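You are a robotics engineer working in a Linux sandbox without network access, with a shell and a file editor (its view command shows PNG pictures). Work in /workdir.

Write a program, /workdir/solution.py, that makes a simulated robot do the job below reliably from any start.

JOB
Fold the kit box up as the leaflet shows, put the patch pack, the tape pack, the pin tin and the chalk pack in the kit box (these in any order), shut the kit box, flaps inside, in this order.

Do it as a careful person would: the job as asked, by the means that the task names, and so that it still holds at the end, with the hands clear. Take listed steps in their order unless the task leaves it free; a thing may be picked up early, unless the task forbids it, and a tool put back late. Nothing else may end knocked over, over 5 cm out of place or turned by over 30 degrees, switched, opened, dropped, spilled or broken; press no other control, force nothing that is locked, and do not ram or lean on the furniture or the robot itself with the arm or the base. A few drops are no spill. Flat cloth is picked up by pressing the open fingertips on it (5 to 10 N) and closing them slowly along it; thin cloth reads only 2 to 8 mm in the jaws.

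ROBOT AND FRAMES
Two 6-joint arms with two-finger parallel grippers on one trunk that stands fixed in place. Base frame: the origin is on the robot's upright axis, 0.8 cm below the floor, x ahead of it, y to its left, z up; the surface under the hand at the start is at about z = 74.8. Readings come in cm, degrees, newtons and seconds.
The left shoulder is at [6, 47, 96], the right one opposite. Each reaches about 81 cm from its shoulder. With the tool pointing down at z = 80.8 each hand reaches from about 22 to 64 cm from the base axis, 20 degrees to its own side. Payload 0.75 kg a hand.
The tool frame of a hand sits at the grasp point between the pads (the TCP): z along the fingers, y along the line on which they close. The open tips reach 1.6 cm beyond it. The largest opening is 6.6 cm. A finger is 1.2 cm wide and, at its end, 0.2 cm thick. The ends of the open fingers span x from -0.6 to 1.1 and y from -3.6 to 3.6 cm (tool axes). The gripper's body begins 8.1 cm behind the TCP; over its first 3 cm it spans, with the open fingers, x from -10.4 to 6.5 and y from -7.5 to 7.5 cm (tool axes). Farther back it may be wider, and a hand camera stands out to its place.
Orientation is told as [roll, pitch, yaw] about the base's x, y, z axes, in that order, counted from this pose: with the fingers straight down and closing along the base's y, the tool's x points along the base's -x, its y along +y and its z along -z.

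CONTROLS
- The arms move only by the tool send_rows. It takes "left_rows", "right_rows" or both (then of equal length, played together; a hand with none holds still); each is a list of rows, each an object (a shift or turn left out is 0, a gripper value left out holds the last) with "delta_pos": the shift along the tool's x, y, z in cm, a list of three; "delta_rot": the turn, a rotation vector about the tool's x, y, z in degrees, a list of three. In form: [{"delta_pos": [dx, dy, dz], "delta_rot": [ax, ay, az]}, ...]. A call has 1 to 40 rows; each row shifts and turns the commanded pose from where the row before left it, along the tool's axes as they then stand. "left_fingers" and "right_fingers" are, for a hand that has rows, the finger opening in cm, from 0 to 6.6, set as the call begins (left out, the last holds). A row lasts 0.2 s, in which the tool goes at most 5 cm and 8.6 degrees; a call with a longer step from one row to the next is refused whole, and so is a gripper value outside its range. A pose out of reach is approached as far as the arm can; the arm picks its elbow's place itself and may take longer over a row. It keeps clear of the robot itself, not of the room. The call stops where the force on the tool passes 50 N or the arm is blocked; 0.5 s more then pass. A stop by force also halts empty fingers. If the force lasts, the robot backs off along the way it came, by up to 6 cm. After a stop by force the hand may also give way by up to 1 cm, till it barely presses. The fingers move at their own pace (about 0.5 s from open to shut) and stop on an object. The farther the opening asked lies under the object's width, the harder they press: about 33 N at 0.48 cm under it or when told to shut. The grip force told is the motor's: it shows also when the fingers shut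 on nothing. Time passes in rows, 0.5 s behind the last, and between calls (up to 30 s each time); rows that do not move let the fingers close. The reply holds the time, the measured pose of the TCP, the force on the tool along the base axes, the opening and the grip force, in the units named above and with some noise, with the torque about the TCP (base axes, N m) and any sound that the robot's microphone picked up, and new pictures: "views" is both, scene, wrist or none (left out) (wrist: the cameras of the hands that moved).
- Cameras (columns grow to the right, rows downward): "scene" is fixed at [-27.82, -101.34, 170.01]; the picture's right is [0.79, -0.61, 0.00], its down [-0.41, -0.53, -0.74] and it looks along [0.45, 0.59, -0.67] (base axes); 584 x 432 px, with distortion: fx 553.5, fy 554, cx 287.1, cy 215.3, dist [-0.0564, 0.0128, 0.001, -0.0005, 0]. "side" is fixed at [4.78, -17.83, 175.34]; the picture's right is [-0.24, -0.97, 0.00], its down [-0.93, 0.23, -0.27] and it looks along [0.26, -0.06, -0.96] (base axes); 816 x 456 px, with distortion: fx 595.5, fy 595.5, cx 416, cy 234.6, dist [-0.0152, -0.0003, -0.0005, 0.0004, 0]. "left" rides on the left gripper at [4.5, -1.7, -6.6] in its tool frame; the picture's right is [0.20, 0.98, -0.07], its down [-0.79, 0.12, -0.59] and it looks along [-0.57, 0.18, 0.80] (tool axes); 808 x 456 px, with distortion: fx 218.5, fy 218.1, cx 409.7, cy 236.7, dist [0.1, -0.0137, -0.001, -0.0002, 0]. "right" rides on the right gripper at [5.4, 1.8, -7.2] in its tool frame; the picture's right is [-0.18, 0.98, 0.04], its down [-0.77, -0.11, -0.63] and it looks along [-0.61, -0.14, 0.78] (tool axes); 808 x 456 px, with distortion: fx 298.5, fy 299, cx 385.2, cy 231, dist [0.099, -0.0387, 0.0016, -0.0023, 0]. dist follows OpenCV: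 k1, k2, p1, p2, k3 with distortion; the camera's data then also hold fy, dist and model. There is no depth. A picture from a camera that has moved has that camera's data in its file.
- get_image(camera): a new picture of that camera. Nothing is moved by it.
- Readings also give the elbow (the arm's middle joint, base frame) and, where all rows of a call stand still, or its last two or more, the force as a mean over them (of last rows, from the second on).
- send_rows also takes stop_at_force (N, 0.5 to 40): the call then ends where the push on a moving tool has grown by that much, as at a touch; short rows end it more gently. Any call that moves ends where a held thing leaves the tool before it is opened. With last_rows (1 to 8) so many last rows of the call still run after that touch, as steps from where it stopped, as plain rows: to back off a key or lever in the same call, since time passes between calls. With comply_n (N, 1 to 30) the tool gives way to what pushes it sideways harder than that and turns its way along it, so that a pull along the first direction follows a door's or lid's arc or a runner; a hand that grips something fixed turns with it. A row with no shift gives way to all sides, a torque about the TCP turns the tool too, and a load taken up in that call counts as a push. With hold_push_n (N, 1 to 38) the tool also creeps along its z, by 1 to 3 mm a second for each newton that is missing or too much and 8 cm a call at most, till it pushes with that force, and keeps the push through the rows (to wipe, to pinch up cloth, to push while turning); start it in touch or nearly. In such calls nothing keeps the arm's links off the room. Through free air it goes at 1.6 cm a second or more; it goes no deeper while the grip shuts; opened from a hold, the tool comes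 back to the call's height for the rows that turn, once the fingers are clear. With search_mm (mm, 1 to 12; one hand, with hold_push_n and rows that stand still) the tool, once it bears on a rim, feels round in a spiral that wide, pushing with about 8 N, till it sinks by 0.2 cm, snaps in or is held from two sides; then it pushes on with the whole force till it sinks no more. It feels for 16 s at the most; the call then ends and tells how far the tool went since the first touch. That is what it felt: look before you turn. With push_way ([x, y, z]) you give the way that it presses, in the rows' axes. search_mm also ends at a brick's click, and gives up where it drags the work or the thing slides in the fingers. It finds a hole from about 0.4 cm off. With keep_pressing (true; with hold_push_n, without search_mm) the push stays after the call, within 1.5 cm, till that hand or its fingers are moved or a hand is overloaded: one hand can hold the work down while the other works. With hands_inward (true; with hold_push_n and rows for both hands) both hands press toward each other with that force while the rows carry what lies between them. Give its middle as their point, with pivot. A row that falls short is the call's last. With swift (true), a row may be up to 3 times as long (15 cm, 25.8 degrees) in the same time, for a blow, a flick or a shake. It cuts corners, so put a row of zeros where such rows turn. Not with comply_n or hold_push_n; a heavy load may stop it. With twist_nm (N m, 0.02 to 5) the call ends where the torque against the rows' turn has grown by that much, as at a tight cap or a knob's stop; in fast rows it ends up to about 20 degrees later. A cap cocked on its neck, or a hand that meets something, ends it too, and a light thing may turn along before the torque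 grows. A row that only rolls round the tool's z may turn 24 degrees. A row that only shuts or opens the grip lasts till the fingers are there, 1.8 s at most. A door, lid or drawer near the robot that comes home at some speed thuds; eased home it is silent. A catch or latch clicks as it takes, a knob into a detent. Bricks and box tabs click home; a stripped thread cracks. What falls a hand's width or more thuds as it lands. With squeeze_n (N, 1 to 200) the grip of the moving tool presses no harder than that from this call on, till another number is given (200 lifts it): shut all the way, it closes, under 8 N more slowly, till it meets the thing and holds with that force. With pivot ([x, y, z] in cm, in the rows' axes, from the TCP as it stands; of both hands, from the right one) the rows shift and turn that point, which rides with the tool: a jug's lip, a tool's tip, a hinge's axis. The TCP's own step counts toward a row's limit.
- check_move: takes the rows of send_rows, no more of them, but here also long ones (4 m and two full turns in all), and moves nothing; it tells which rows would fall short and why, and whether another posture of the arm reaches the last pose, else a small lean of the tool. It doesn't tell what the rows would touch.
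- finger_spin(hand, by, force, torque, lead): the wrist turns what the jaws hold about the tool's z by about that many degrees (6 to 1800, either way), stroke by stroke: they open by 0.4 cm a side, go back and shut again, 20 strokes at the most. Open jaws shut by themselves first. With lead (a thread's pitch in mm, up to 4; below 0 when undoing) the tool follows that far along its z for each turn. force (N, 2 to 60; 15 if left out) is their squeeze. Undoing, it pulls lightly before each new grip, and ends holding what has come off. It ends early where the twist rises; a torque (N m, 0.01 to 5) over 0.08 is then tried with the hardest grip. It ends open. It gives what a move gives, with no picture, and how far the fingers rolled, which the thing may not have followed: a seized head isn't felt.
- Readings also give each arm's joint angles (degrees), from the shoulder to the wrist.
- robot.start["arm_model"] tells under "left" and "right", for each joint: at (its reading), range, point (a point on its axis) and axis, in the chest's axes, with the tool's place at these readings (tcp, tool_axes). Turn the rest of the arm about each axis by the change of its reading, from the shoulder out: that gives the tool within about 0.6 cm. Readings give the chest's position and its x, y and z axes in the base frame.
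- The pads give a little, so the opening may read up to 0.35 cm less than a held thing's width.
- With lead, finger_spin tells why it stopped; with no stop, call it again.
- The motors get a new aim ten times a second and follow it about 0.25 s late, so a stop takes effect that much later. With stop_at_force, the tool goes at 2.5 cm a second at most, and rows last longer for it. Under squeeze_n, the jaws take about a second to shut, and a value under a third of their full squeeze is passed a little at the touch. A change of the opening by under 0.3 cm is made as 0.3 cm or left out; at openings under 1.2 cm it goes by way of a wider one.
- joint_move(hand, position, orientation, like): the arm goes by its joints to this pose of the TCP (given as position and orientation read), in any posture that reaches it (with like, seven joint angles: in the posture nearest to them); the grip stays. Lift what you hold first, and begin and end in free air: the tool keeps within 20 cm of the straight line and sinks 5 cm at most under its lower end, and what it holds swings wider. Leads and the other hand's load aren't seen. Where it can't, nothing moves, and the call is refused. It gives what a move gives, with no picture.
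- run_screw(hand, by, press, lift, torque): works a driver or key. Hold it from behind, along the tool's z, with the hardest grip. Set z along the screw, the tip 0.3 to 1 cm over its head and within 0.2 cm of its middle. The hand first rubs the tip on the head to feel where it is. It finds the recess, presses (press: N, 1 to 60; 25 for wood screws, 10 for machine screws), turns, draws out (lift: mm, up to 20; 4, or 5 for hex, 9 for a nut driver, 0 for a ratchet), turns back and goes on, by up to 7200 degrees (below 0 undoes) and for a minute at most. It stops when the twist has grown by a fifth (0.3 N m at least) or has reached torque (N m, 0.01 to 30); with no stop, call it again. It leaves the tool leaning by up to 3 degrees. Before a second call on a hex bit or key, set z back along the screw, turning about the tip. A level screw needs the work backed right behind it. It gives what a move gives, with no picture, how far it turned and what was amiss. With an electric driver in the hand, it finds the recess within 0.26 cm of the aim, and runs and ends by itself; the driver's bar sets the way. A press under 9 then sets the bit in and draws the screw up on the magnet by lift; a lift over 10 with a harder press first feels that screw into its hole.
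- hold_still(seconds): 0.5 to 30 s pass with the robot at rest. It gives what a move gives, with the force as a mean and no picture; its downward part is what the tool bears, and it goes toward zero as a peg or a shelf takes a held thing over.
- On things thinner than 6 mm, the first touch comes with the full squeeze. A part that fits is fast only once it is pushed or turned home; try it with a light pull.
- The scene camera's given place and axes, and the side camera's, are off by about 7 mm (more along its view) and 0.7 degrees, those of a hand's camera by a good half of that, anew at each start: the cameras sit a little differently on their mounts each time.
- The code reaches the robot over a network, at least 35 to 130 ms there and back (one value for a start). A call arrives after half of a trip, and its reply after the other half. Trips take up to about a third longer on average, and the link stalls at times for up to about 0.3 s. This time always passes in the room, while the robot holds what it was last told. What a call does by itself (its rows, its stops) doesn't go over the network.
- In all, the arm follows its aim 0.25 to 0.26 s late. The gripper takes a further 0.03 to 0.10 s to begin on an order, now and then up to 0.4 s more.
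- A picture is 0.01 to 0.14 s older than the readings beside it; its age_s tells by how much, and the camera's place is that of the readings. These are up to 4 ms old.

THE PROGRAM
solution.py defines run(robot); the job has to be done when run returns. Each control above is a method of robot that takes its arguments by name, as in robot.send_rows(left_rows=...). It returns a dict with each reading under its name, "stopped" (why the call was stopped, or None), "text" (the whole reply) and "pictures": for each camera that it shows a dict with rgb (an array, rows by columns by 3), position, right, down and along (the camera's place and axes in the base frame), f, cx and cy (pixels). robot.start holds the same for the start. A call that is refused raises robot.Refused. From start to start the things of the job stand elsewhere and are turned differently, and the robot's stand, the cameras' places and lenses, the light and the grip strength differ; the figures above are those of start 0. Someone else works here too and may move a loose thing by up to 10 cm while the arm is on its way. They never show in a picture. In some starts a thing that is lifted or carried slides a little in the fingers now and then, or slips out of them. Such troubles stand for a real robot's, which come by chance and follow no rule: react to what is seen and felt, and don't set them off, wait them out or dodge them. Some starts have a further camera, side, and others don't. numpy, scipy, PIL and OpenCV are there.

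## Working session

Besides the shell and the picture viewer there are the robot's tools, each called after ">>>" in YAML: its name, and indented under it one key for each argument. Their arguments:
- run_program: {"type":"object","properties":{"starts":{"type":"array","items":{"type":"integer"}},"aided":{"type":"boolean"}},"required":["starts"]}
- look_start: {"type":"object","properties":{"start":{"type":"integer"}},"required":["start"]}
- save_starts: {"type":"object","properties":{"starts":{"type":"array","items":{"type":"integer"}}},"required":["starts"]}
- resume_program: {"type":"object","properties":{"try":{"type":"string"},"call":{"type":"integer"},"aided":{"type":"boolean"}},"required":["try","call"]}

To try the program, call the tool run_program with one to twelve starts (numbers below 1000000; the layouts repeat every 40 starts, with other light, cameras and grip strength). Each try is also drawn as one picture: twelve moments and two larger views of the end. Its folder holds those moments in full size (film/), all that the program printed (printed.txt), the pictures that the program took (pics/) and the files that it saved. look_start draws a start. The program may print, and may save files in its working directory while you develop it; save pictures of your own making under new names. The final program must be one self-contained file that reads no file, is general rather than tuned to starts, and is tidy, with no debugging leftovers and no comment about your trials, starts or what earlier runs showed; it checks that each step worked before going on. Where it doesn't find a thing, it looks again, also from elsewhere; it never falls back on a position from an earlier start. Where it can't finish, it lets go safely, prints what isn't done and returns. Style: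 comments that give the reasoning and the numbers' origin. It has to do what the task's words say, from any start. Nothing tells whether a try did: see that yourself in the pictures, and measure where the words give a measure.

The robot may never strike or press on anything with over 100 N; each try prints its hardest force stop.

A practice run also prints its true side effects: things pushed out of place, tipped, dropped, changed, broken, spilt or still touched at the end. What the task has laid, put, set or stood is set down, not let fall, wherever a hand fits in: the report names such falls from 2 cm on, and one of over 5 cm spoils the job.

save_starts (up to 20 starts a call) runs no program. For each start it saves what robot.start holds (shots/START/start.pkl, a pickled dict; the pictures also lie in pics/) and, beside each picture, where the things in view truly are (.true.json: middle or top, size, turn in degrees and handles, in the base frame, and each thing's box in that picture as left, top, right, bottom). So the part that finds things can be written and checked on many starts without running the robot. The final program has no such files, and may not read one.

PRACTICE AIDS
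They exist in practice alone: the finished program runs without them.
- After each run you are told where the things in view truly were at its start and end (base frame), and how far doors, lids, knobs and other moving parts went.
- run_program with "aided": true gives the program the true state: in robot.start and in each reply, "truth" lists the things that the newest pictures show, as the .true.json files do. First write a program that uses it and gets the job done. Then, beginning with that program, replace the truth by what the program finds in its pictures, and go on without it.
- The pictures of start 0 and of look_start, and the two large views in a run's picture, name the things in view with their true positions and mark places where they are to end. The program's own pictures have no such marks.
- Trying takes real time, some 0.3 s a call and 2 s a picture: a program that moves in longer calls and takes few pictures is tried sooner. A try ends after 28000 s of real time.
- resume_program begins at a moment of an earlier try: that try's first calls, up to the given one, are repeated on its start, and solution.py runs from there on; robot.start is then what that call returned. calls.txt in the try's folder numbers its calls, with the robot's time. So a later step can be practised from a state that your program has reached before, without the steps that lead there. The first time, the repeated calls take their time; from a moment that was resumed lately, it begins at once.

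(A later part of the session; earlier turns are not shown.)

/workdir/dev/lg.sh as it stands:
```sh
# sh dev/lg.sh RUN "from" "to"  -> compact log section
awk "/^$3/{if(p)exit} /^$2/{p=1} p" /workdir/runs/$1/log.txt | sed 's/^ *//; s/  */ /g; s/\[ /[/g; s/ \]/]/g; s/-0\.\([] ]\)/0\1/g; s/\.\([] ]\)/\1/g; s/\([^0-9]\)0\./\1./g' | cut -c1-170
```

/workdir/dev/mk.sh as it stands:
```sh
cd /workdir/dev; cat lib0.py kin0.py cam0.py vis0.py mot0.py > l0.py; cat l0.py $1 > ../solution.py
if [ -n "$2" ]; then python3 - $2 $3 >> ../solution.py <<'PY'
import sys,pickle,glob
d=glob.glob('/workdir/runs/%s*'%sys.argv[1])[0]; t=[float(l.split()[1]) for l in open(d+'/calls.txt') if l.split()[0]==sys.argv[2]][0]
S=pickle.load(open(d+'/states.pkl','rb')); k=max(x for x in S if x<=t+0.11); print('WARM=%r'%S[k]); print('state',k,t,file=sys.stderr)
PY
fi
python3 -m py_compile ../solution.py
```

```bash
cd /workdir; cat src/p8.py; sed -n '/^# -* finding the things/,/^def platform_gap/p' src/p4.py
```

```text
# ---------------------------------------------------------------- carrying the things

SQUEEZE = 9   # holds the heaviest pack many times over and leaves no mark on it

Transfer = namedtuple("Transfer", "hand pick width path target strain")


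def grasps(name, thing):
    """Grips (hand, its pose in the thing's axes, those axes, width, dislike).

    Tilting the hand along the pads adds up to 15 cm of reach. If that is not enough
    it leans a further 12 degrees away from its shoulder, which the pads can take up.
    """
    length, width = SIZES[name]
    for hand, spin, roll in product(HANDS, (0, 30, 60) if name == "pin tin" else (0,), (0, 180, 90, 270)):
        along, across = (width, length) if roll % 180 else (length, width)
        bearing = bearing_from(hand, thing.middle) - thing.heading - spin
        for tilt, lean in product((0, 15, -15, 30, -30, 42, -42), (0, 12)) if across < 6 else ():
            level = turn(UP, roll) @ turn(EY, tilt) @ POINTING_DOWN
            nearer_end = -level[:, 2] * (1, 1, 0) * 0.2 * along * (abs(tilt) > 40 and name != "pin tin")
            grip = (UP * (1.1 + 0.03 * lean) + level[:, 2] * 0.7 + nearer_end,
                    turn([sin(bearing), -cos(bearing), 0], lean) @ level)
            yield hand, grip, turn(UP, thing.heading + spin), across, 4 * (1 - cos(tilt)) + lean


def before_pick(pick):
    """From here the thing shows between the open fingers."""
    return shifted(pick, UP * 2 - pick[1][:, 2] * 7)


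class Carrier:
    """Plans and makes the move of one thing to the best of some targets (x, y, heading)."""

    def __init__(self, job, name, targets, level, dislike):
        self.job, self.scene, self.name = job, job.scene, name
        self.targets, self.level, self.dislike = targets, level, dislike

    def hand_strain(self, others, hand, poses, opening):
        spheres = hand_spheres(opening)
        centres = carried_by(poses, spheres)
        loose, fixed = ((gaps - spheres[:, 3]).min(axis=-1)
                        for gaps in (others.query(centres)[0], self.scene.room.gap(centres)))
        return strain(inverse(hand, poses)[1] + 0.5) + strain(2 * loose + 2.4) + strain(fixed + 1.5)

    def path(self, others, hand, start, goal, width):
        """A way on which the thing stays level, and low in case it slips: 3 cm up unless it must climb."""
        held = (self.scene.things[self.name].cloud() - start[0]) @ start[1]
        spheres = np.vstack([hand_spheres(width), np.column_stack([held, np.full(len(held), 1.3)])])
        heights = np.array([3.2, 7.2, 11, 16, 22])
        swing = Rotation.from_matrix(goal[1] @ start[1].T).as_rotvec()[2]
        for way_round in (swing, swing - np.copysign(2 * np.pi, swing)):
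            share = np.linspace(0, 1, 3 + int(max(norm(goal[0] - start[0]) / 1.5, abs(way_round) * 8)))
            points = start[0] + np.outer(share, goal[0] - start[0])
            axes = about(2, way_round * share) @ start[1]
            centres = carried_by((points, axes), spheres) + UP * heights[:, None, None, None]
            gaps = np.minimum(others.query(centres)[0], self.scene.room.gap(centres)) - spheres[:, 3]
            lowest = np.minimum(gaps.min(axis=-1), 0).argmax(axis=0)
            points += np.outer(ndimage.maximum_filter1d(heights[lowest], 5), UP)
            q, room = inverse(hand, (points, axes))
            if room.min() > -0.3 and np.abs(np.diff(q, axis=0)).max() < 0.6:
                return list(zip(points, axes)) + [goal]
        return None

    def plan(self):
        others, picks, pairs = self.scene.card_and_things(without=self.name), [], []
        thing = self.scene.things[self.name]
        for hand, grip, lying, width, dislike in grasps(self.name, thing):
            pick = thing.middle + lying @ grip[0], lying @ grip[1]
            detour = min(norm(inverse(hand, pick)[0] - self.job.drive.arms[hand].q), 0.6)
            cost = max(self.hand_strain(others, hand, pose, min(width + 2, OPEN)) for pose in (pick, before_pick(pick)))
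            picks.append((cost + dislike + 4 * detour, hand, pick, grip, width))
        origins, turns = place_pose(self.targets, self.level)
        for cost, hand, pick, grip, width in sorted(picks, key=lambda p: p[0])[:16]:
            goals = origins + turns @ grip[0], turns @ grip[1]
            leaving = [self.hand_strain(others, hand, shifted(goals, UP * lift), width + 0.6) for lift in (0, 5, 9)]
            costs = cost + self.dislike + np.max(leaving, axis=0)
            pairs += [Transfer(hand, pick, width, (goals[0][i], goals[1][i]), self.targets[i], costs[i])
                      for i in np.argsort(costs)[:2]]
        for pair in sorted(pairs, key=lambda p: p.strain):
            path = self.path(others, pair.hand, pair.pick, pair.path, pair.width)
            if path:
                return pair._replace(path=path)
        raise Setback(f"no way was found to carry the {self.name}")

    def close_in(self):
        """Look from right before the thing till it lies where it was last seen."""
        for _ in range(4):
            plan, before = self.plan(), self.scene.things[self.name]
            self.job.pilot.make_room(plan.hand)
            view = self.job.pilot.view_from(plan.hand, before_pick(plan.pick))
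            if not self.scene.find([view], self.name, within=12):
                self.job.look_for(self.name)
            if norm(self.scene.things[self.name].middle - before.middle) < 1.5:
                break
        return self.plan()

    def run(self):
        drive, (hand, pick, width, path, target, _) = self.job.drive, self.close_in()
        self.job.pilot.make_room(hand)
        self.job.pilot.travel(hand, before_pick(pick), min(width + 2, OPEN))
        self.job.pilot.at_work.add(hand)
        drive.move(hand, shifted(pick, UP * 2.6))
        drive.settle(hand)
        drive.move(hand, pick, step=0.5)
        if drive.at(hand)[0][2] > pick[0][2] + 0.7:
            raise Setback(f"a finger came down on the {self.name}")
        drive.move(hand, fingers=0, squeeze_n=SQUEEZE, still=5)
        if abs(drive.opening(hand) - width) > 0.9:
            raise Setback(f"the {self.name} is not properly between the fingers")
        try:
            self.carry(hand, path, width)
        except Setback:
            self.turn_back(hand, [pick, *path[:-1]], width)
            raise
        drive.move(hand, fingers=drive.opening(hand) + 0.8, still=3)
        self.scene.things[self.name] = Thing(np.append(target[:2], self.level), target[2], *SIZES[self.name])

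    def carry(self, hand, path, width):
        drive = self.job.drive
        drive.move(hand, *path[:-1], step=2, views="wrist")
        self.job.check_place(View(drive, hand))
        drive.move(hand, shifted(path[-1], UP * 2.8))
        drive.settle(hand)
        drive.move(hand, path[-1], step=0.5)
        if drive.opening(hand) < width - 1.5:
            raise Setback(f"the {self.name} slipped out")
        if drive.at(hand)[0][2] > path[-1][0][2] + 1:
            raise Setback(f"the {self.name} came down on something")

    def turn_back(self, hand, path, width):
        """Return the thing to where it lay; if it has slipped out, note where to look for it."""
        drive = self.job.drive
        drive.wait(1)
        here = drive.at(hand)[0]
        if drive.opening(hand) < width - 1.5:
            fallen = np.append(here[:2], self.scene.box.table)
            self.scene.things[self.name] = self.scene.things[self.name]._replace(middle=fallen)
        else:
            nearest = np.argmin([norm(point - here) for point, _ in path])
            drive.move(hand, *path[nearest::-1], step=1)


def reach_down(hand, points):
    return inverse(hand, (points, POINTING_DOWN))[1]


def set_aside(job, name, ground_now, ground_later):
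    """Put a thing off the ground that is needed, where the left hand can take it from straight above.

    Ground that is needed later will do as a stage, at the price of another move.
    """
    scene, thing = job.scene, job.scene.things[name]
    spots = map_grid(2, scene.box.table).reshape(-1, 3)
    gaps = scene.room.inside(spots), scene.room.gap(spots + UP), scene.card_and_things(without=name).query(spots)[0]
    now, later = (strain(2 * (cKDTree(ground).query(spots)[0] - thing.radius - BERTH))
                  for ground in (ground_now, ground_later))
    dislike = (sum(strain(1.5 * (gap - thing.radius)) for gap in gaps) + now + np.minimum(later, 8)
               + strain(reach_down("left", spots) + 1) + norm(spots - thing.middle) / 10)
    best = np.unique([np.argsort(dislike + strain(reach_down(hand, spots) + 4))[:90] for hand in HANDS])
    targets = np.array([(*spots[i, :2], heading) for i in best for heading in range(0, 360, 30)])
    Carrier(job, name, targets, scene.box.table, np.repeat(dislike[best], 12)).run()


class Pack(Step):
    """Set a thing down in its quarter of the box, or as near to that as there is room."""
    rounds = 2
    # The floor that is left when 1 cm is kept free for the wings and 2 cm for the tuck flap's swing.
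    LOW, HIGH = np.array([-7.4, -6.6]), np.array([7.4, 5.4])

    def __init__(self, thing, slot):
        self.name, self.thing, self.slot = f"packing the {thing}", thing, np.array(slot)

    def roles(self, angles):
        return [[Part("left", None, [(np.append(self.slot[:2], 1), slanted(-8, roll))], 4) for roll in (90, 180, 270)]]

    def overhang(self, points):
        return np.maximum(self.LOW - points[..., :2], points[..., :2] - self.HIGH).max(axis=(-1, -2))

    def shortfall(self, scene):
        return 99 * (self.thing not in scene.packed)

    def run(self, job, _):
        if self.thing not in job.scene.things:
            job.look_for(self.thing)
        box, offsets = job.box, np.arange(-9, 9.1, 0.75)
        slots = self.slot + np.array(list(product(offsets, offsets, (0, 90, 180, 270))))
        outlines = carried_by(place_pose(slots, CARD), Thing(np.zeros(3), 0, *SIZES[self.thing]).cloud())
        fits = self.overhang(outlines) < 0
        slots, outlines = slots[fits], outlines[fits]
        gaps = job.scene.card_and_things(without=self.thing).query(carried_by(box.pose(), outlines[:, 1::2]))[0]
        crosswise = np.abs(sin(slots[:, 2] - self.slot[2])) * np.subtract(*SIZES[self.thing])
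        dislike = 3 * norm((slots - self.slot)[:, :2]) + 3 * crosswise + 60 * np.maximum(0, 0.9 - gaps.min(axis=1))
        targets = np.column_stack([carried_by(box.pose(), slots)[:, :2], slots[:, 2] + box.place[2]])
        Carrier(job, self.thing, targets, box.table + CARD, dislike).run()
        job.let_go()
        job.scene.find(job.look(["left"]), self.thing, within=4)
        thing = job.scene.things[self.thing]
        thing = thing._replace(middle=box.to_box(thing.middle), heading=thing.heading - box.place[2])
        if self.overhang(thing.cloud()) < 1:
            del job.scene.things[self.thing]
            job.scene.packed[self.thing] = thing


# ---------------------------------------------------------------- finding the things, mapping the table

# Usual length and width; each varies by some percent. All four are about 2 cm high.
SIZES = {"patch pack": (5.5, 5.5), "tape pack": (7.8, 3.9), "chalk pack": (5.2, 3.8), "pin tin": (4.7, 4.7)}
TIN_LABEL = 0.72   # diameter of the label over that of the tin
MAP_LOW, MAP_HIGH = np.array([0, -85]), np.array([90, 65])


class Thing(namedtuple("Thing", "middle heading length width")):
    """A pack or the tin as it lies: the middle of its underside, and the way of its length."""

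    @property
    def radius(self):
        return np.hypot(self.length, self.width) / 2

    def cloud(self):
        local = np.array(list(product(np.linspace(-0.5, 0.5, 8), np.linspace(-0.5, 0.5, 6), (0.2, 1.8))))
        return carried_by((self.middle, turn(UP, self.heading)), local * (self.length, self.width, 1))


def map_grid(cell, height):
    x, y = np.meshgrid(*(np.arange(low, high, cell) for low, high in zip(MAP_LOW, MAP_HIGH)), indexing="ij")
    return np.dstack([x, y, np.full_like(x, height, float)])


def votes(views, names, cell, heights):
    """For each mark and map cell, the share of the views that show it there at all heights.

    Steep views count most. Where no view reaches, the share is 0.
    """
    grids = [np.float32(map_grid(cell, height)) for height in heights]
    marked, seen = dict.fromkeys(names, 0.0), 0.03
    for view in views:
        pixels = [np.float32(view.pixels(grid)) for grid in grids]
        sight = np.float32(view.pose()[0]) - grids[0]
        weight = (sight[..., 2] / norm(sight)) ** 4 * np.all([sample(view.clear, p) for p in pixels], axis=0)
        seen = seen + weight
        for name in names:
            marked[name] += weight * np.all([sample(np.uint8(view.marks[name]), p) for p in pixels], axis=0)
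    return {name: marked[name] / seen for name in names}


def blobs(mask, cell):
    """Map points of each blob in a mask, and of each pair of them: a label parts a pack in two."""
    labels, _ = ndimage.label(ndimage.binary_opening(ndimage.binary_closing(mask)))
    parts = [np.float32(MAP_LOW + (np.argwhere(labels[window] == number) + [w.start for w in window]) * cell)
             for number, window in enumerate(ndimage.find_objects(labels), start=1)]
    parts = [part for part in parts if len(part) * cell ** 2 > 1.5]
    return parts + [np.vstack(pair) for pair in combinations(parts, 2) if norm(pair[0][0] - pair[1][0]) < 9]


def find_things(views, expected, level, within, cell=0.2):
    """For each name in `expected`, the blob of its colour that is most like it and nearest.

    A spot belongs to a pack's footprint where its colour shows both near the bottom and
    at the top, which takes the side faces out of slanting views.
    """
    shares = votes(views, list(product(list(SIZES)[:3], (0, 1))), cell, [level + 1.8, level + 0.6])
    shares.update(votes(views, [("pin tin", 0), ("pin tin", 1), "mat"], cell, [level + 2.1]))
    circle = about(2, np.linspace(0, 2 * np.pi, 24, endpoint=False))[:, :2, 0]
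    candidates, found = [], {}
    for name in expected:
        (length, width), tin = SIZES[name], name == "pin tin"
        for strict, points in [(s, blob) for s in (0, 1) for blob in blobs(shares[name, s] > 0.5, cell)]:
            middle, sides, heading = cv2.minAreaRect(points)
            filled = cv2.contourArea(cv2.convexHull(points)) / np.prod(sides)
            long, short = (np.sort(sides)[::-1] + cell / 2) / (TIN_LABEL if tin else 1)
            thing = Thing(np.append(middle, level), heading + 90 * (sides[0] < sides[1]), long, short)
            away = norm(thing.middle - expected[name])
            # Round a pack there is the mat, and round the label the tin, which is just as green.
            ring = (middle + circle * (2.1 if tin else thing.radius + 0.7) - MAP_LOW) / cell
            not_green = 1 - ndimage.map_coordinates(shares["mat"], ring.T, order=1).mean()
            cost = (1.2 * (abs(np.log(long / length)) + abs(np.log(short / width))) + 0.05 * (1 - strict)
                    + 2 * abs(filled - (0.82 if tin else 0.93)) + away / 70 + not_green * (0.8 if tin else 0.2))
            if cost < 1 and away < within:
                candidates.append((cost, name, thing))
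    for _, name, thing in sorted(candidates, key=lambda candidate: candidate[0]):
        if name not in found and all(norm(thing.middle - taken.middle) > 2.5 for taken in found.values()):
            found[name] = thing
    return found


def platform_gap(points):
```

```bash
cd /workdir; sh dev/lg.sh 092_start171 "packing the chalk" zzz | head -32 | cut -c1-140;  grep -h "out of reach" runs/092_start{136,142,156}/log.txt | sed 's/approached as far as the arm can//; s/  */ /g; s/array//g' | cut -c1-300 | awk 'NR%3==1'
```

```text
packing the chalk pack
find ('chalk pack',) {'within': 12} True ('ch', array([38.2, 57.7]), 35, 6.3, 3.3, 'd', array([.2, -1.3]))
m l [14.7 52.2 3] e[-.1 0 0] F[0 0 1] w6.60/0 t.4 
m l [14.9 52 .6] e[0 -.2 .2] F[-3 -1 8] w6.57/0 t-.6 
m l [15.2 52.3 .7] e[.4 .1 .2] F[-1 -1 8] w5.38/6 t-1.0 
m l [3.7 -4.3 7.8] e[0 0 -.1] F[-2 6 0] w.00/0 t.0 
m l [3.5 -4.3 3.5] e[-.2 -.1 0] F[1 0 2] w.00/0 t.3 
m l [3.6 -4.3 .6] e[-.1 -.1 -.1] F[0 1 2] w.00/0 t-.1 
w l [3.6 -4.3 .6] e[-.1 -.1 -.1] F[0 1 1] w.00/0 t-.1 
the chalk pack slipped out
m l [3.8 -4.3 9] e[.1 0 0] F[1 0 -3] w.00/0 t-.4 
[2220] look .58 [38.2 3.2 15.6] d[0 0 -.2] |
find ('chalk pack',) {'within': 12} False ('ch', array([42.9, .1]), 35, 6.3, 3.3, 'd', array([., 0]))
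find ('chalk pack',) {'within': 15} True ('ch', array([35.5, -5.9]), 45, 4.6, 3.5, 'd', array([-7.4, -6]))
find ('chalk pack',) {'within': 12} True ('ch', array([34.8, -7.1]), 18, 5.3, 2.7, 'd', array([-.7, -1.2]))
m r [-6 -9.2 3] e[0 0 0] F[1 0 2] w6.60/0 t-.2 
m r [-5.9 -9.4 .6] e[.1 -.2 .1] F[-1 -1 4] w6.60/0 t-.1 ba=16
m r [-5.9 -9.4 .5] e[.1 -.2 0] F[-1 0 5] w5.74/6 t-.3 ba=13
w r [-6 -9.2 7.5] e[0 0 0] F[3 3 0] w.00/0 t.1 ba=18
the move was stopped in row 5 (right hand): the held thing left the tool; the commanded pose is now the measured one
m r [-6.2 -9.3 9.3] e[-.1 -.2 -.3] F[0 0 -2] w.00/0 t.5 
[2301] look .41 [37.6 3.3 17.8] d[-.6 .1 2.2] |
[2318] look .43 [37.6 3.4 17.9] d[-.7 .1 2.4] |
[2318] look6 .42 [37.6 3.4 17.9] d[-.7 .1 2.4] |
[2318] look13 .42 [37.6 3.4 17.9] d[-.7 .1 2.3] |
setting the chalk pack aside
find ('chalk pack',) {'within': 12} False ('ch', array([34.9, -7.2]), 18, 5.3, 2.7, 'd', array([., 0]))
find ('chalk pack',) {'within': 15} False ('ch', array([34.9, -7.2]), 18, 5.3, 2.7, 'd', array([., 0]))
find ('chalk pack',) {} False ('ch', array([34.9, -7.2]), 18, 5.3, 2.7, 'd', array([., 0]))
find ('chalk pack',) {} False ('ch', array([34.9, -7.2]), 18, 5.3, 2.7, 'd', array([., 0]))
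the chalk pack is nowhere to be seen
find ('chalk pack',) {'within': 12} False ('ch', array([34.9, -7.2]), 18, 5.3, 2.7, 'd', array([., 0]))
 [1305] right hand out of reach, : row 4 (row 4: the arm would meet the other arm; short by 0.8 cm and 0.0 degrees) ('l', ([-49., 60., 45., -1., 71., -41.]), 'aim', ([-49., 60., 46., -1., 71., -41.])) ('r', ([ 67., 39., 73., -29., 52., -0.]), 'aim', ([ 67., 37., 72., -27., 54., -2.]))
 [1326] right hand out of reach, : row 6 (row 6: the arm would meet the other arm; short by 0.8 cm and 0.0 degrees) ('l', ([-45., 48., 69., 3., 64., -35.]), 'aim', ([-45., 48., 68., 3., 64., -35.])) ('r', ([ 65., 44., 70., -4., 33., -17.]), 'aim', ([ 65., 43., 71., -4., 34., -16.]))
 [1332] right hand out of reach, : row 2 (row 2: the arm would meet the other arm; short by 1.3 cm and 1.0 degrees) ('l', ([-45., 48., 69., 3., 64., -35.]), 'aim', ([-45., 48., 68., 3., 64., -35.])) ('r', ([ 65., 43., 70., -3., 35., -17.]), 'aim', ([ 65., 39., 67., -2., 43., -19.]))
 [1354] left hand out of reach, : row 2 (row 2: the arm would meet the other arm; short by 2.7 cm and 1.0 degrees) ('l', ([-44., 43., 75., 5., 65., -39.]), 'aim', ([-44., 36., 69., 5., 78., -39.])) ('r', ([ 67., 45., 60., -6., 43., -14.]), 'aim', ([ 67., 45., 60., -6., 43., -14.]))
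```

```bash
cd /workdir; wc -l src/p*.py; ls dev | head -100; ls | tail -30; cat src/mk.sh
```

```text
   399 src/p1.py
   142 src/p2.py
   100 src/p3.py
   306 src/p4.py
   155 src/p5.py
   507 src/p6.py
   145 src/p7.py
   203 src/p8.py
   263 src/p9.py
  2220 total
a3.py
a4.py
a5.py
a6.py
a7.py
a8.py
a9.py
cal2.pkl
cam0.py
dry.py
dry.sh
dry2.py
dry3.py
e1.py
e10.py
e11.py
e12.py
e13.py
e14.py
e15.py
e16.py
e17.py
e18.py
e19.py
e2.py
e20.py
e21.py
e22.py
e23.py
e24.py
e25.py
e26.py
e27.py
e28.py
e29.py
e3.py
e30.py
e31.py
e32.py
e4.py
e5.py
e6.py
e7.py
e8.py
e9.py
hook.py
kin0.py
l0.py
lab1.py
lg.sh
lib0.py
mk.sh
mock.py
mont.py
mot0.py
off.py
pk.py
pk2.py
plot.py
s1.py
sb.sh
sm.sh
src_086
src_091
src_092
sub.py
t1.py
t10.py
t11.py
t12.py
t13.py
t14.py
t15.py
t16.py
t17.py
t2.py
t3.py
t4.py
t5.py
t6.py
t7.py
t8.py
t9.py
top.py
vis0.py
warm.py
wi.sh
__pycache__
dev
pics
runs
shots
solution.py
src
start0
# usage: sh src/mk.sh [hook.py ...]
cd /workdir; cat src/p1.py src/p2.py src/p3.py src/p4.py src/p5.py src/p6.py src/p7.py src/p8.py src/p9.py "$@" > solution.py; python3 -m py_compile solution.py
```

```bash
cd /workdir; cat src/p9.py
```

```text
# ---------------------------------------------------------------- the job

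# The leaflet's order. The sides stop at 135 degrees and the inner wall at 125; the wings are
# left springy so that they will grip the side walls; the tuck flap has to end past square.
STEPS = [
    Crease("far side", 0, peak=137, least=74), Crease("near side", 0, peak=137, least=74),
    Crease("inner", 0, peak=130, least=67),
    Ear("far", "back"), Ear("near", "back"), Ear("far", "front"), Ear("near", "front"),
    LiftFront(), RollFront(),
    Crease("near wing", -22.7, peak=105, least=50), Crease("far wing", -22.7, peak=105, least=50),
    Crease("tuck", 0, peak=172, least=96), RaiseLid(),
    # Front row first: its things are held along Y, where the back row would be in the fingers' way.
    Pack("tape pack", (-2.75, 2.9, 0)), Pack("pin tin", (4.5, 2.6, 0)),
    Pack("patch pack", (-3.0, -3.0, 0)), Pack("chalk pack", (3.7, -3.3, 90)),
    WingsIn(), Shut()]

# Fingertip x and y, tilt and heading of views that cover both arms' reach, from above the leaflet's top.
OVERVIEW = {"left": ((27, 5, 0, -10), (38, 12, 18, -20), (40, 30, 18, 0), (27, 33, 0, 10)),
            "right": ((27, -10, 0, 10), (38, -15, 18, 0), (40, -45, 12, -15), (27, -55, 0, -15), (27, -33, 0, 0))}


class Job:
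    """Goes through the steps, with a look at the box after each."""

    def __init__(self, robot):
        self.drive, self.scene = Drive(robot), Scene()
        self.box, self.pilot = self.scene.box, Pilot(self.drive, self.scene)
        self.planner, self.doubted, self.rounds = None, None, 0
        self.left_to_do, self.fetched = list(STEPS), []

    # ---- what the steps are made of

    def move(self, hand, *poses, **options):
        self.drive.move(hand, *map(self.box.to_world, poses), **options)

    def approach(self, hand, pose, fingers, height=None):
        """Go above a pose, clear of the walls, and make sure that the box is still where it was."""
        above = shifted(pose, UP * (height or 9 - pose[0][2]))
        self.pilot.make_room(hand)
        view = self.pilot.view_from(hand, self.box.to_world(above), fingers)
        self.pilot.at_work.add(hand)
        self.check_place(view)
        return view

    def check_place(self, view):
        """A close view can mislead: once a full look has borne the place out, it is not doubted again."""
        if self.doubted is None or norm(self.doubted[:2] - self.box.place[:2]) > 1.5:
            if seems_moved(view, self.box):
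                self.doubted = self.box.place
                raise Setback("the box seems to have been moved")

    def press(self, hand, pose, fingers, newtons):
        self.approach(hand, pose, fingers)
        self.drive.press(hand, self.box.to_world(pose), newtons)

    def pinch(self, hand, pose, newtons):
        self.move(hand, shifted(pose, -pose[1][:, 2] * 4.5), pose)
        self.drive.settle(hand)
        self.drive.move(hand, fingers=0, squeeze_n=newtons, still=6)
        if self.drive.opening(hand) < 0.1:
            raise Setback(f"the {hand} hand shut on nothing")

    def let_go(self, wide=False, but=None):
        """Open what grips and lift the working hands off; the lower one pins the card, so it comes last."""
        drive = self.drive
        for hand in sorted(self.pilot.at_work - {but}, key=lambda h: -drive.at(h)[0][2]):
            for _ in range(3):
                try:
                    grips = drive.arms[hand].shut or drive.reply[hand + "_gripper_force"] > 3
                    if drive.opening(hand) > 0.1 and (grips or wide):
                        drive.arms[hand].force *= 0.3
                        drive.move(hand, fingers=OPEN if wide else drive.opening(hand) + 2, still=2)
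                    drive.rise(hand, max(2, self.box.table + (14 if wide else 9) - drive.aim(hand)[0][2]))
                    break
                except Setback as setback:
                    print(f"  while letting go, {setback}")
        self.pilot.at_work &= {but}

    # ---- looking

    def overview(self, shift=(0, 0, 0)):
        poses = {hand: [(np.array([x, y, 110.0]) + shift, leaning(heading, tilt, heading))
                        for x, y, tilt, heading in OVERVIEW[hand]] for hand in HANDS}
        return [view for hand in HANDS for view in self.pilot.views_from(hand, poses[hand])]

    def calibrated_views(self):
        """Find the blank and calibrate both arms on it; None if its outline does not fit them all."""
        for arm in self.drive.arms.values():
            arm.offset, arm.mount = np.zeros(6), camera_mount(self.drive.robot.start, arm.hand)
        self.scene.room, self.scene.things = None, {}
        views = self.overview()
        self.box.place = np.array([38.0, -15, 0])   # middle of the search: the right arm's half of the table
        search_place([view for view in views if view.arm.hand == "right"], self.box, 24, 60)
        calibrate(views, self.box, self.drive.arms.values())
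        self.scene.map(views)
        near = UP * np.array([[10], [17], [24]])
        for hand, y, count in (("right", -16, 3), ("right", 2, 7), ("left", 5, 8)):
            poses = self.pilot.viewpoints(hand, carried_by(self.box.pose(), EY * y)[0], near)
            views += self.pilot.views_from(hand, most_varied(hand, poses, count))
        return views if calibrate(views, self.box, self.drive.arms.values()) > 0.55 else None

    def survey(self):
        """Calibrate, find the things, map the table and plan where to work."""
        views = self.calibrated_views() or self.calibrated_views()
        if not views:
            raise Setback("the flat blank was not found in the pictures")
        self.scene.find(views)
        for name in SIZES:
            if name not in self.scene.things:
                self.look_for(name)
        self.scene.map(views)
        # The blank is best moved by a standing wall: begin with the side that can be folded where it lies.
        self.left_to_do[:2] = sorted(STEPS[:2], key=lambda side: Options(
            self.scene.room, side.roles(self.box.angles), self.box.angles, side.peak).best(self.box.place)[1])
        self.planner = Planner(self.scene, self.left_to_do)

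    def views_of(self, target, hands, distance=27, slant=0):
        """A view of a point by each hand named, each from another side, and `slant` to 35 degrees more off plumb."""
        views, sights = [], []
        for hand in (other(hand) if hand in self.pilot.at_work else hand for hand in hands):
            arm = self.drive.arms[hand]
            above_fingertips = carried_by(arm.mount, np.array([0, -0.31, 1]) * distance)   # as the picture has it
            poses = self.pilot.viewpoints(hand, target, above_fingertips)
            if poses:
                ways = np.array([unit(target - point - axes @ arm.mount[0]) for point, axes in poses])
                costs = np.array([norm(inverse(hand, pose)[0] - arm.q) for pose in poses])
                off_plumb = np.degrees(np.arccos(-ways[:, 2]))
                costs += 0.14 * np.abs(off_plumb - np.clip(off_plumb, slant, slant + 35))
                costs += sum(15 * np.maximum(0, ways @ sight - cos(45)) for sight in sights)
                views += self.pilot.views_from(hand, [poses[costs.argmin()]])
                sights.append(ways[costs.argmin()])
        return views

    def look(self, hands, scans=(), slant=0):
        """Measure the box again: its place, and the creases that may have been bent."""
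        box, cloud = self.box, folded_edges(self.box.angles)[0]
        panels = [name for scan in scans for name in scan] or ["floor"]
        middles = [cloud[EDGE_PANEL == list(PANELS).index(name)].mean(axis=0) for name in panels]
        target = carried_by(box.pose(), 0.75 * np.mean(middles, axis=0))[0]
        before = box.place, dict(box.angles)
        outcomes = [(0, *before)]
        for cameras, distance, reaches, enough in (((list(hands) * 2)[:2], 27, [2.5], 0.45),
                                                   (("right", "left", "right"), 27, [2.5, 6, 13], 0.35),
                                                   (("left", "right", "left", "right"), 38, [6, 13, 20], 0.3)):
            views = self.views_of(target, cameras, distance, slant)
            for reach in reaches if views else ():
                box.place, box.angles = before[0], dict(before[1])
                outcomes.append((track(views, box, scans, reach) - reach / 200, box.place, box.angles))
            share, box.place, box.angles = max(outcomes, key=lambda outcome: outcome[0])
            if share > enough:
                return views
        box.place, box.angles = before
        raise Setback("the box is not to be made out in the pictures")

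    def look_for(self, name):
        """A thing is not where it was: look round that spot, then over the whole table."""
        last = self.scene.things.get(name)
        if last and self.scene.find(self.views_of(last.middle, HANDS), name, within=15):
            return
        if not any(self.scene.find(self.overview(shift), name) for shift in ((0, 0, 0), (2, 7, -3))):
            raise Setback(f"the {name} is nowhere to be seen")

    # ---- doing

    def clear_ground(self, step, places, lane):
        """Set aside what is in a step's way. Far things are fetched early, while no lid stands before them."""
        now, later = (self.planner.needed_ground(steps, places) for steps in ([step], self.left_to_do))
        for name, thing in sorted(self.scene.things.items(), key=lambda item: -item[1].middle[1]):
            in_the_way = (np.ptp(lane, axis=0).any() and self.planner.moving().covers(lane, thing).any()
                          or step.peak and self.planner.options[step].covers(places[:1], thing).any())
            if in_the_way or reach_down("left", thing.middle) < -1.5 and self.fetched.count(name) < 3:
                print(f"  setting the {name} aside")
                self.fetched.append(name)
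                try:
                    set_aside(self, name, now, later)
                except Setback as setback:
                    if in_the_way:
                        raise
                    print(f"  {setback}")
                self.let_go()

    def make_ready(self, step):
        """Bring the box to its place for a step."""
        places = self.planner.places(self.left_to_do)
        lane = np.linspace(self.box.place, places[0], 8)
        self.clear_ground(step, places, lane)
        if np.ptp(lane, axis=0).any():
            print(f"  moving the box to {places[0].tolist()}")
            (grip,), _ = self.planner.moving().best(lane)
            self.move_box(grip, lane)
            self.let_go()
            self.look([grip.hand])

    def move_box(self, grip, lane):
        hand, pose, drive = grip.hand, grip.poses[0], self.drive
        if grip.choice == "pinch":
            self.approach(hand, pose, 3.5)
            self.pinch(hand, pose, 25)
        else:
            self.press(hand, pose, OPEN, 14)
        path = []
        for self.box.place in lane:
            path.append(self.box.to_world(pose))
        if grip.choice == "pinch":   # 3 mm up, so that the soft arm never bears on the table
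            drive.move(hand, *[shifted(p, UP * 0.3) for p in path], path[-1], step=1, degrees=3)
            return
        for goal in path[1:]:        # friction holds the soft arm back; aim ahead by as much
            drive.keep_push(hand, 14)
            drive.move(hand, shifted(goal, (drive.aim(hand)[0] - drive.at(hand)[0]) * (1, 1, 0)), step=0.6)
        drive.move(hand, path[-1])

    def carry_out(self, step):
        """Repeat a step till a look shows it done; each extra round is judged a little more mildly."""
        self.doubted, self.rounds, setbacks = None, 0, 0
        while self.rounds < step.rounds + 4 and setbacks < step.rounds + 6:
            options, parts, went_well = self.planner.options[step], (), False
            try:
                self.make_ready(step)
                parts, _ = options.best(self.box.place)
                step.run(self, *parts)
                self.box.angles.update(step.result)
                went_well, self.rounds = True, self.rounds + 1
            except Setback as setback:
                print(f"  {setback}")
                setbacks += 1
                if isinstance(setback, OutOfReach):
                    options.shun(parts)
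            if self.pilot.at_work or not went_well:
                self.let_go(step.may_unfold, but=step.stays if went_well else None)
                self.look([part.hand for part in parts] or HANDS, step.scans, step.slant)
            if step.shortfall(self.scene) <= 2 * max(0, self.rounds - step.rounds) and (went_well or step.result):
                return
            self.let_go()
        raise Setback(f"{step.name} did not succeed")

    def run(self):
        self.survey()
        lapses = 0
        while self.left_to_do:
            print(self.left_to_do[0].name)
            try:
                self.carry_out(self.left_to_do[0])
                last = self.left_to_do.pop(0)
            except Undone:
                lapses += 1
                self.left_to_do.insert(0, last)
                if lapses > 3:
                    raise


def run(robot):
    job = Job(robot)
    try:
        job.run()
        print("The kit box is folded, packed and shut.")
    except Exception as trouble:   # whatever it is, the hands have to let go
        print(f"Stopped: {trouble}. Not done: {'; '.join(step.name for step in job.left_to_do)}.")
    job.let_go()
    for hand in HANDS:
        try:
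            job.pilot.park(hand)
        except Setback as setback:
            print(f"The {hand} hand stays where it is: {setback}.")
```

```bash
cd /workdir; cat src/p8.py
```

```text
# ---------------------------------------------------------------- carrying the things

SQUEEZE = 9   # holds the heaviest pack many times over and leaves no mark on it

Transfer = namedtuple("Transfer", "hand pick width path target strain")


def grasps(name, thing):
    """Grips (hand, its pose in the thing's axes, those axes, width, dislike).

    Tilting the hand along the pads adds up to 15 cm of reach. If that is not enough
    it leans a further 12 degrees away from its shoulder, which the pads can take up.
    """
    length, width = SIZES[name]
    for hand, spin, roll in product(HANDS, (0, 30, 60) if name == "pin tin" else (0,), (0, 180, 90, 270)):
        along, across = (width, length) if roll % 180 else (length, width)
        bearing = bearing_from(hand, thing.middle) - thing.heading - spin
        for tilt, lean in product((0, 15, -15, 30, -30, 42, -42), (0, 12)) if across < 6 else ():
            level = turn(UP, roll) @ turn(EY, tilt) @ POINTING_DOWN
            nearer_end = -level[:, 2] * (1, 1, 0) * 0.2 * along * (abs(tilt) > 40 and name != "pin tin")
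            grip = (UP * (1.1 + 0.03 * lean) + level[:, 2] * 0.7 + nearer_end,
                    turn([sin(bearing), -cos(bearing), 0], lean) @ level)
            yield hand, grip, turn(UP, thing.heading + spin), across, 4 * (1 - cos(tilt)) + lean


def before_pick(pick):
    """From here the thing shows between the open fingers."""
    return shifted(pick, UP * 2 - pick[1][:, 2] * 7)


class Carrier:
    """Plans and makes the move of one thing to the best of some targets (x, y, heading)."""

    def __init__(self, job, name, targets, level, dislike):
        self.job, self.scene, self.name = job, job.scene, name
        self.targets, self.level, self.dislike = targets, level, dislike

    def hand_strain(self, others, hand, poses, opening):
        spheres = hand_spheres(opening)
        centres = carried_by(poses, spheres)
        loose, fixed = ((gaps - spheres[:, 3]).min(axis=-1)
                        for gaps in (others.query(centres)[0], self.scene.room.gap(centres)))
        return strain(inverse(hand, poses)[1] + 0.5) + strain(2 * loose + 2.4) + strain(fixed + 1.5)

    def path(self, others, hand, start, goal, width):
        """A way on which the thing stays level, and low in case it slips: 3 cm up unless it must climb."""
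        held = (self.scene.things[self.name].cloud() - start[0]) @ start[1]
        spheres = np.vstack([hand_spheres(width), np.column_stack([held, np.full(len(held), 1.3)])])
        heights = np.array([3.2, 7.2, 11, 16, 22])
        swing = Rotation.from_matrix(goal[1] @ start[1].T).as_rotvec()[2]
        for way_round in (swing, swing - np.copysign(2 * np.pi, swing)):
            share = np.linspace(0, 1, 3 + int(max(norm(goal[0] - start[0]) / 1.5, abs(way_round) * 8)))
            points = start[0] + np.outer(share, goal[0] - start[0])
            axes = about(2, way_round * share) @ start[1]
            centres = carried_by((points, axes), spheres) + UP * heights[:, None, None, None]
            gaps = np.minimum(others.query(centres)[0], self.scene.room.gap(centres)) - spheres[:, 3]
            lowest = np.minimum(gaps.min(axis=-1), 0).argmax(axis=0)
            points += np.outer(ndimage.maximum_filter1d(heights[lowest], 5), UP)
            q, room = inverse(hand, (points, axes))
            if room.min() > -0.3 and np.abs(np.diff(q, axis=0)).max() < 0.6:
                return list(zip(points, axes)) + [goal]
        return None

    def plan(self):
        others, picks, pairs = self.scene.card_and_things(without=self.name), [], []
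        thing = self.scene.things[self.name]
        for hand, grip, lying, width, dislike in grasps(self.name, thing):
            pick = thing.middle + lying @ grip[0], lying @ grip[1]
            detour = min(norm(inverse(hand, pick)[0] - self.job.drive.arms[hand].q), 0.6)
            cost = max(self.hand_strain(others, hand, pose, min(width + 2, OPEN)) for pose in (pick, before_pick(pick)))
            picks.append((cost + dislike + 4 * detour, hand, pick, grip, width))
        origins, turns = place_pose(self.targets, self.level)
        for cost, hand, pick, grip, width in sorted(picks, key=lambda p: p[0])[:16]:
            goals = origins + turns @ grip[0], turns @ grip[1]
            leaving = [self.hand_strain(others, hand, shifted(goals, UP * lift), width + 0.6) for lift in (0, 5, 9)]
            costs = cost + self.dislike + np.max(leaving, axis=0)
            pairs += [Transfer(hand, pick, width, (goals[0][i], goals[1][i]), self.targets[i], costs[i])
                      for i in np.argsort(costs)[:2]]
        for pair in sorted(pairs, key=lambda p: p.strain):
            path = self.path(others, pair.hand, pair.pick, pair.path, pair.width)
            if path:
                return pair._replace(path=path)
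        raise Setback(f"no way was found to carry the {self.name}")

    def close_in(self):
        """Look from right before the thing till it lies where it was last seen."""
        for _ in range(4):
            plan, before = self.plan(), self.scene.things[self.name]
            self.job.pilot.make_room(plan.hand)
            view = self.job.pilot.view_from(plan.hand, before_pick(plan.pick))
            if not self.scene.find([view], self.name, within=12):
                self.job.look_for(self.name)
            if norm(self.scene.things[self.name].middle - before.middle) < 1.5:
                break
        return self.plan()

    def run(self):
        drive, (hand, pick, width, path, target, _) = self.job.drive, self.close_in()
        self.job.pilot.make_room(hand)
        self.job.pilot.travel(hand, before_pick(pick), min(width + 2, OPEN))
        self.job.pilot.at_work.add(hand)
        drive.move(hand, shifted(pick, UP * 2.6))
        drive.settle(hand)
        drive.move(hand, pick, step=0.5)
        if drive.at(hand)[0][2] > pick[0][2] + 0.7:
            raise Setback(f"a finger came down on the {self.name}")
        drive.move(hand, fingers=0, squeeze_n=SQUEEZE, still=5)
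        if abs(drive.opening(hand) - width) > 0.9:
            raise Setback(f"the {self.name} is not properly between the fingers")
        try:
            self.carry(hand, path, width)
        except Setback:
            self.turn_back(hand, [pick, *path[:-1]], width)
            raise
        drive.move(hand, fingers=drive.opening(hand) + 0.8, still=3)
        self.scene.things[self.name] = Thing(np.append(target[:2], self.level), target[2], *SIZES[self.name])

    def carry(self, hand, path, width):
        drive = self.job.drive
        drive.move(hand, *path[:-1], step=2, views="wrist")
        self.job.check_place(View(drive, hand))
        drive.move(hand, shifted(path[-1], UP * 2.8))
        drive.settle(hand)
        drive.move(hand, path[-1], step=0.5)
        if drive.opening(hand) < width - 1.5:
            raise Setback(f"the {self.name} slipped out")
        if drive.at(hand)[0][2] > path[-1][0][2] + 1:
            raise Setback(f"the {self.name} came down on something")

    def turn_back(self, hand, path, width):
        """Return the thing to where it lay; if it has slipped out, note where to look for it."""
        drive = self.job.drive
        drive.wait(1)
        here = drive.at(hand)[0]
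        if drive.opening(hand) < width - 1.5:
            fallen = np.append(here[:2], self.scene.box.table)
            self.scene.things[self.name] = self.scene.things[self.name]._replace(middle=fallen)
        else:
            nearest = np.argmin([norm(point - here) for point, _ in path])
            drive.move(hand, *path[nearest::-1], step=1)


def reach_down(hand, points):
    return inverse(hand, (points, POINTING_DOWN))[1]


def set_aside(job, name, ground_now, ground_later):
    """Put a thing off the ground that is needed, where the left hand can take it from straight above.

    Ground that is needed later will do as a stage, at the price of another move.
    """
    scene, thing = job.scene, job.scene.things[name]
    spots = map_grid(2, scene.box.table).reshape(-1, 3)
    gaps = scene.room.inside(spots), scene.room.gap(spots + UP), scene.card_and_things(without=name).query(spots)[0]
    now, later = (strain(2 * (cKDTree(ground).query(spots)[0] - thing.radius - BERTH))
                  for ground in (ground_now, ground_later))
    dislike = (sum(strain(1.5 * (gap - thing.radius)) for gap in gaps) + now + np.minimum(later, 8)
               + strain(reach_down("left", spots) + 1) + norm(spots - thing.middle) / 10)
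    best = np.unique([np.argsort(dislike + strain(reach_down(hand, spots) + 4))[:90] for hand in HANDS])
    targets = np.array([(*spots[i, :2], heading) for i in best for heading in range(0, 360, 30)])
    Carrier(job, name, targets, scene.box.table, np.repeat(dislike[best], 12)).run()


class Pack(Step):
    """Set a thing down in its quarter of the box, or as near to that as there is room."""
    rounds = 2
    # The floor that is left when 1 cm is kept free for the wings and 2 cm for the tuck flap's swing.
    LOW, HIGH = np.array([-7.4, -6.6]), np.array([7.4, 5.4])

    def __init__(self, thing, slot):
        self.name, self.thing, self.slot = f"packing the {thing}", thing, np.array(slot)

    def roles(self, angles):
        return [[Part("left", None, [(np.append(self.slot[:2], 1), slanted(-8, roll))], 4) for roll in (90, 180, 270)]]

    def overhang(self, points):
        return np.maximum(self.LOW - points[..., :2], points[..., :2] - self.HIGH).max(axis=(-1, -2))

    def shortfall(self, scene):
        return 99 * (self.thing not in scene.packed)

    def run(self, job, _):
        if self.thing not in job.scene.things:
            job.look_for(self.thing)
        box, offsets = job.box, np.arange(-9, 9.1, 0.75)
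        slots = self.slot + np.array(list(product(offsets, offsets, (0, 90, 180, 270))))
        outlines = carried_by(place_pose(slots, CARD), Thing(np.zeros(3), 0, *SIZES[self.thing]).cloud())
        fits = self.overhang(outlines) < 0
        slots, outlines = slots[fits], outlines[fits]
        gaps = job.scene.card_and_things(without=self.thing).query(carried_by(box.pose(), outlines[:, 1::2]))[0]
        crosswise = np.abs(sin(slots[:, 2] - self.slot[2])) * np.subtract(*SIZES[self.thing])
        dislike = 3 * norm((slots - self.slot)[:, :2]) + 3 * crosswise + 60 * np.maximum(0, 0.9 - gaps.min(axis=1))
        targets = np.column_stack([carried_by(box.pose(), slots)[:, :2], slots[:, 2] + box.place[2]])
        Carrier(job, self.thing, targets, box.table + CARD, dislike).run()
        job.let_go()
        job.scene.find(job.look(["left"]), self.thing, within=4)
        thing = job.scene.things[self.thing]
        thing = thing._replace(middle=box.to_box(thing.middle), heading=thing.heading - box.place[2])
        if self.overhang(thing.cloud()) < 1:
            del job.scene.things[self.thing]
            job.scene.packed[self.thing] = thing
```

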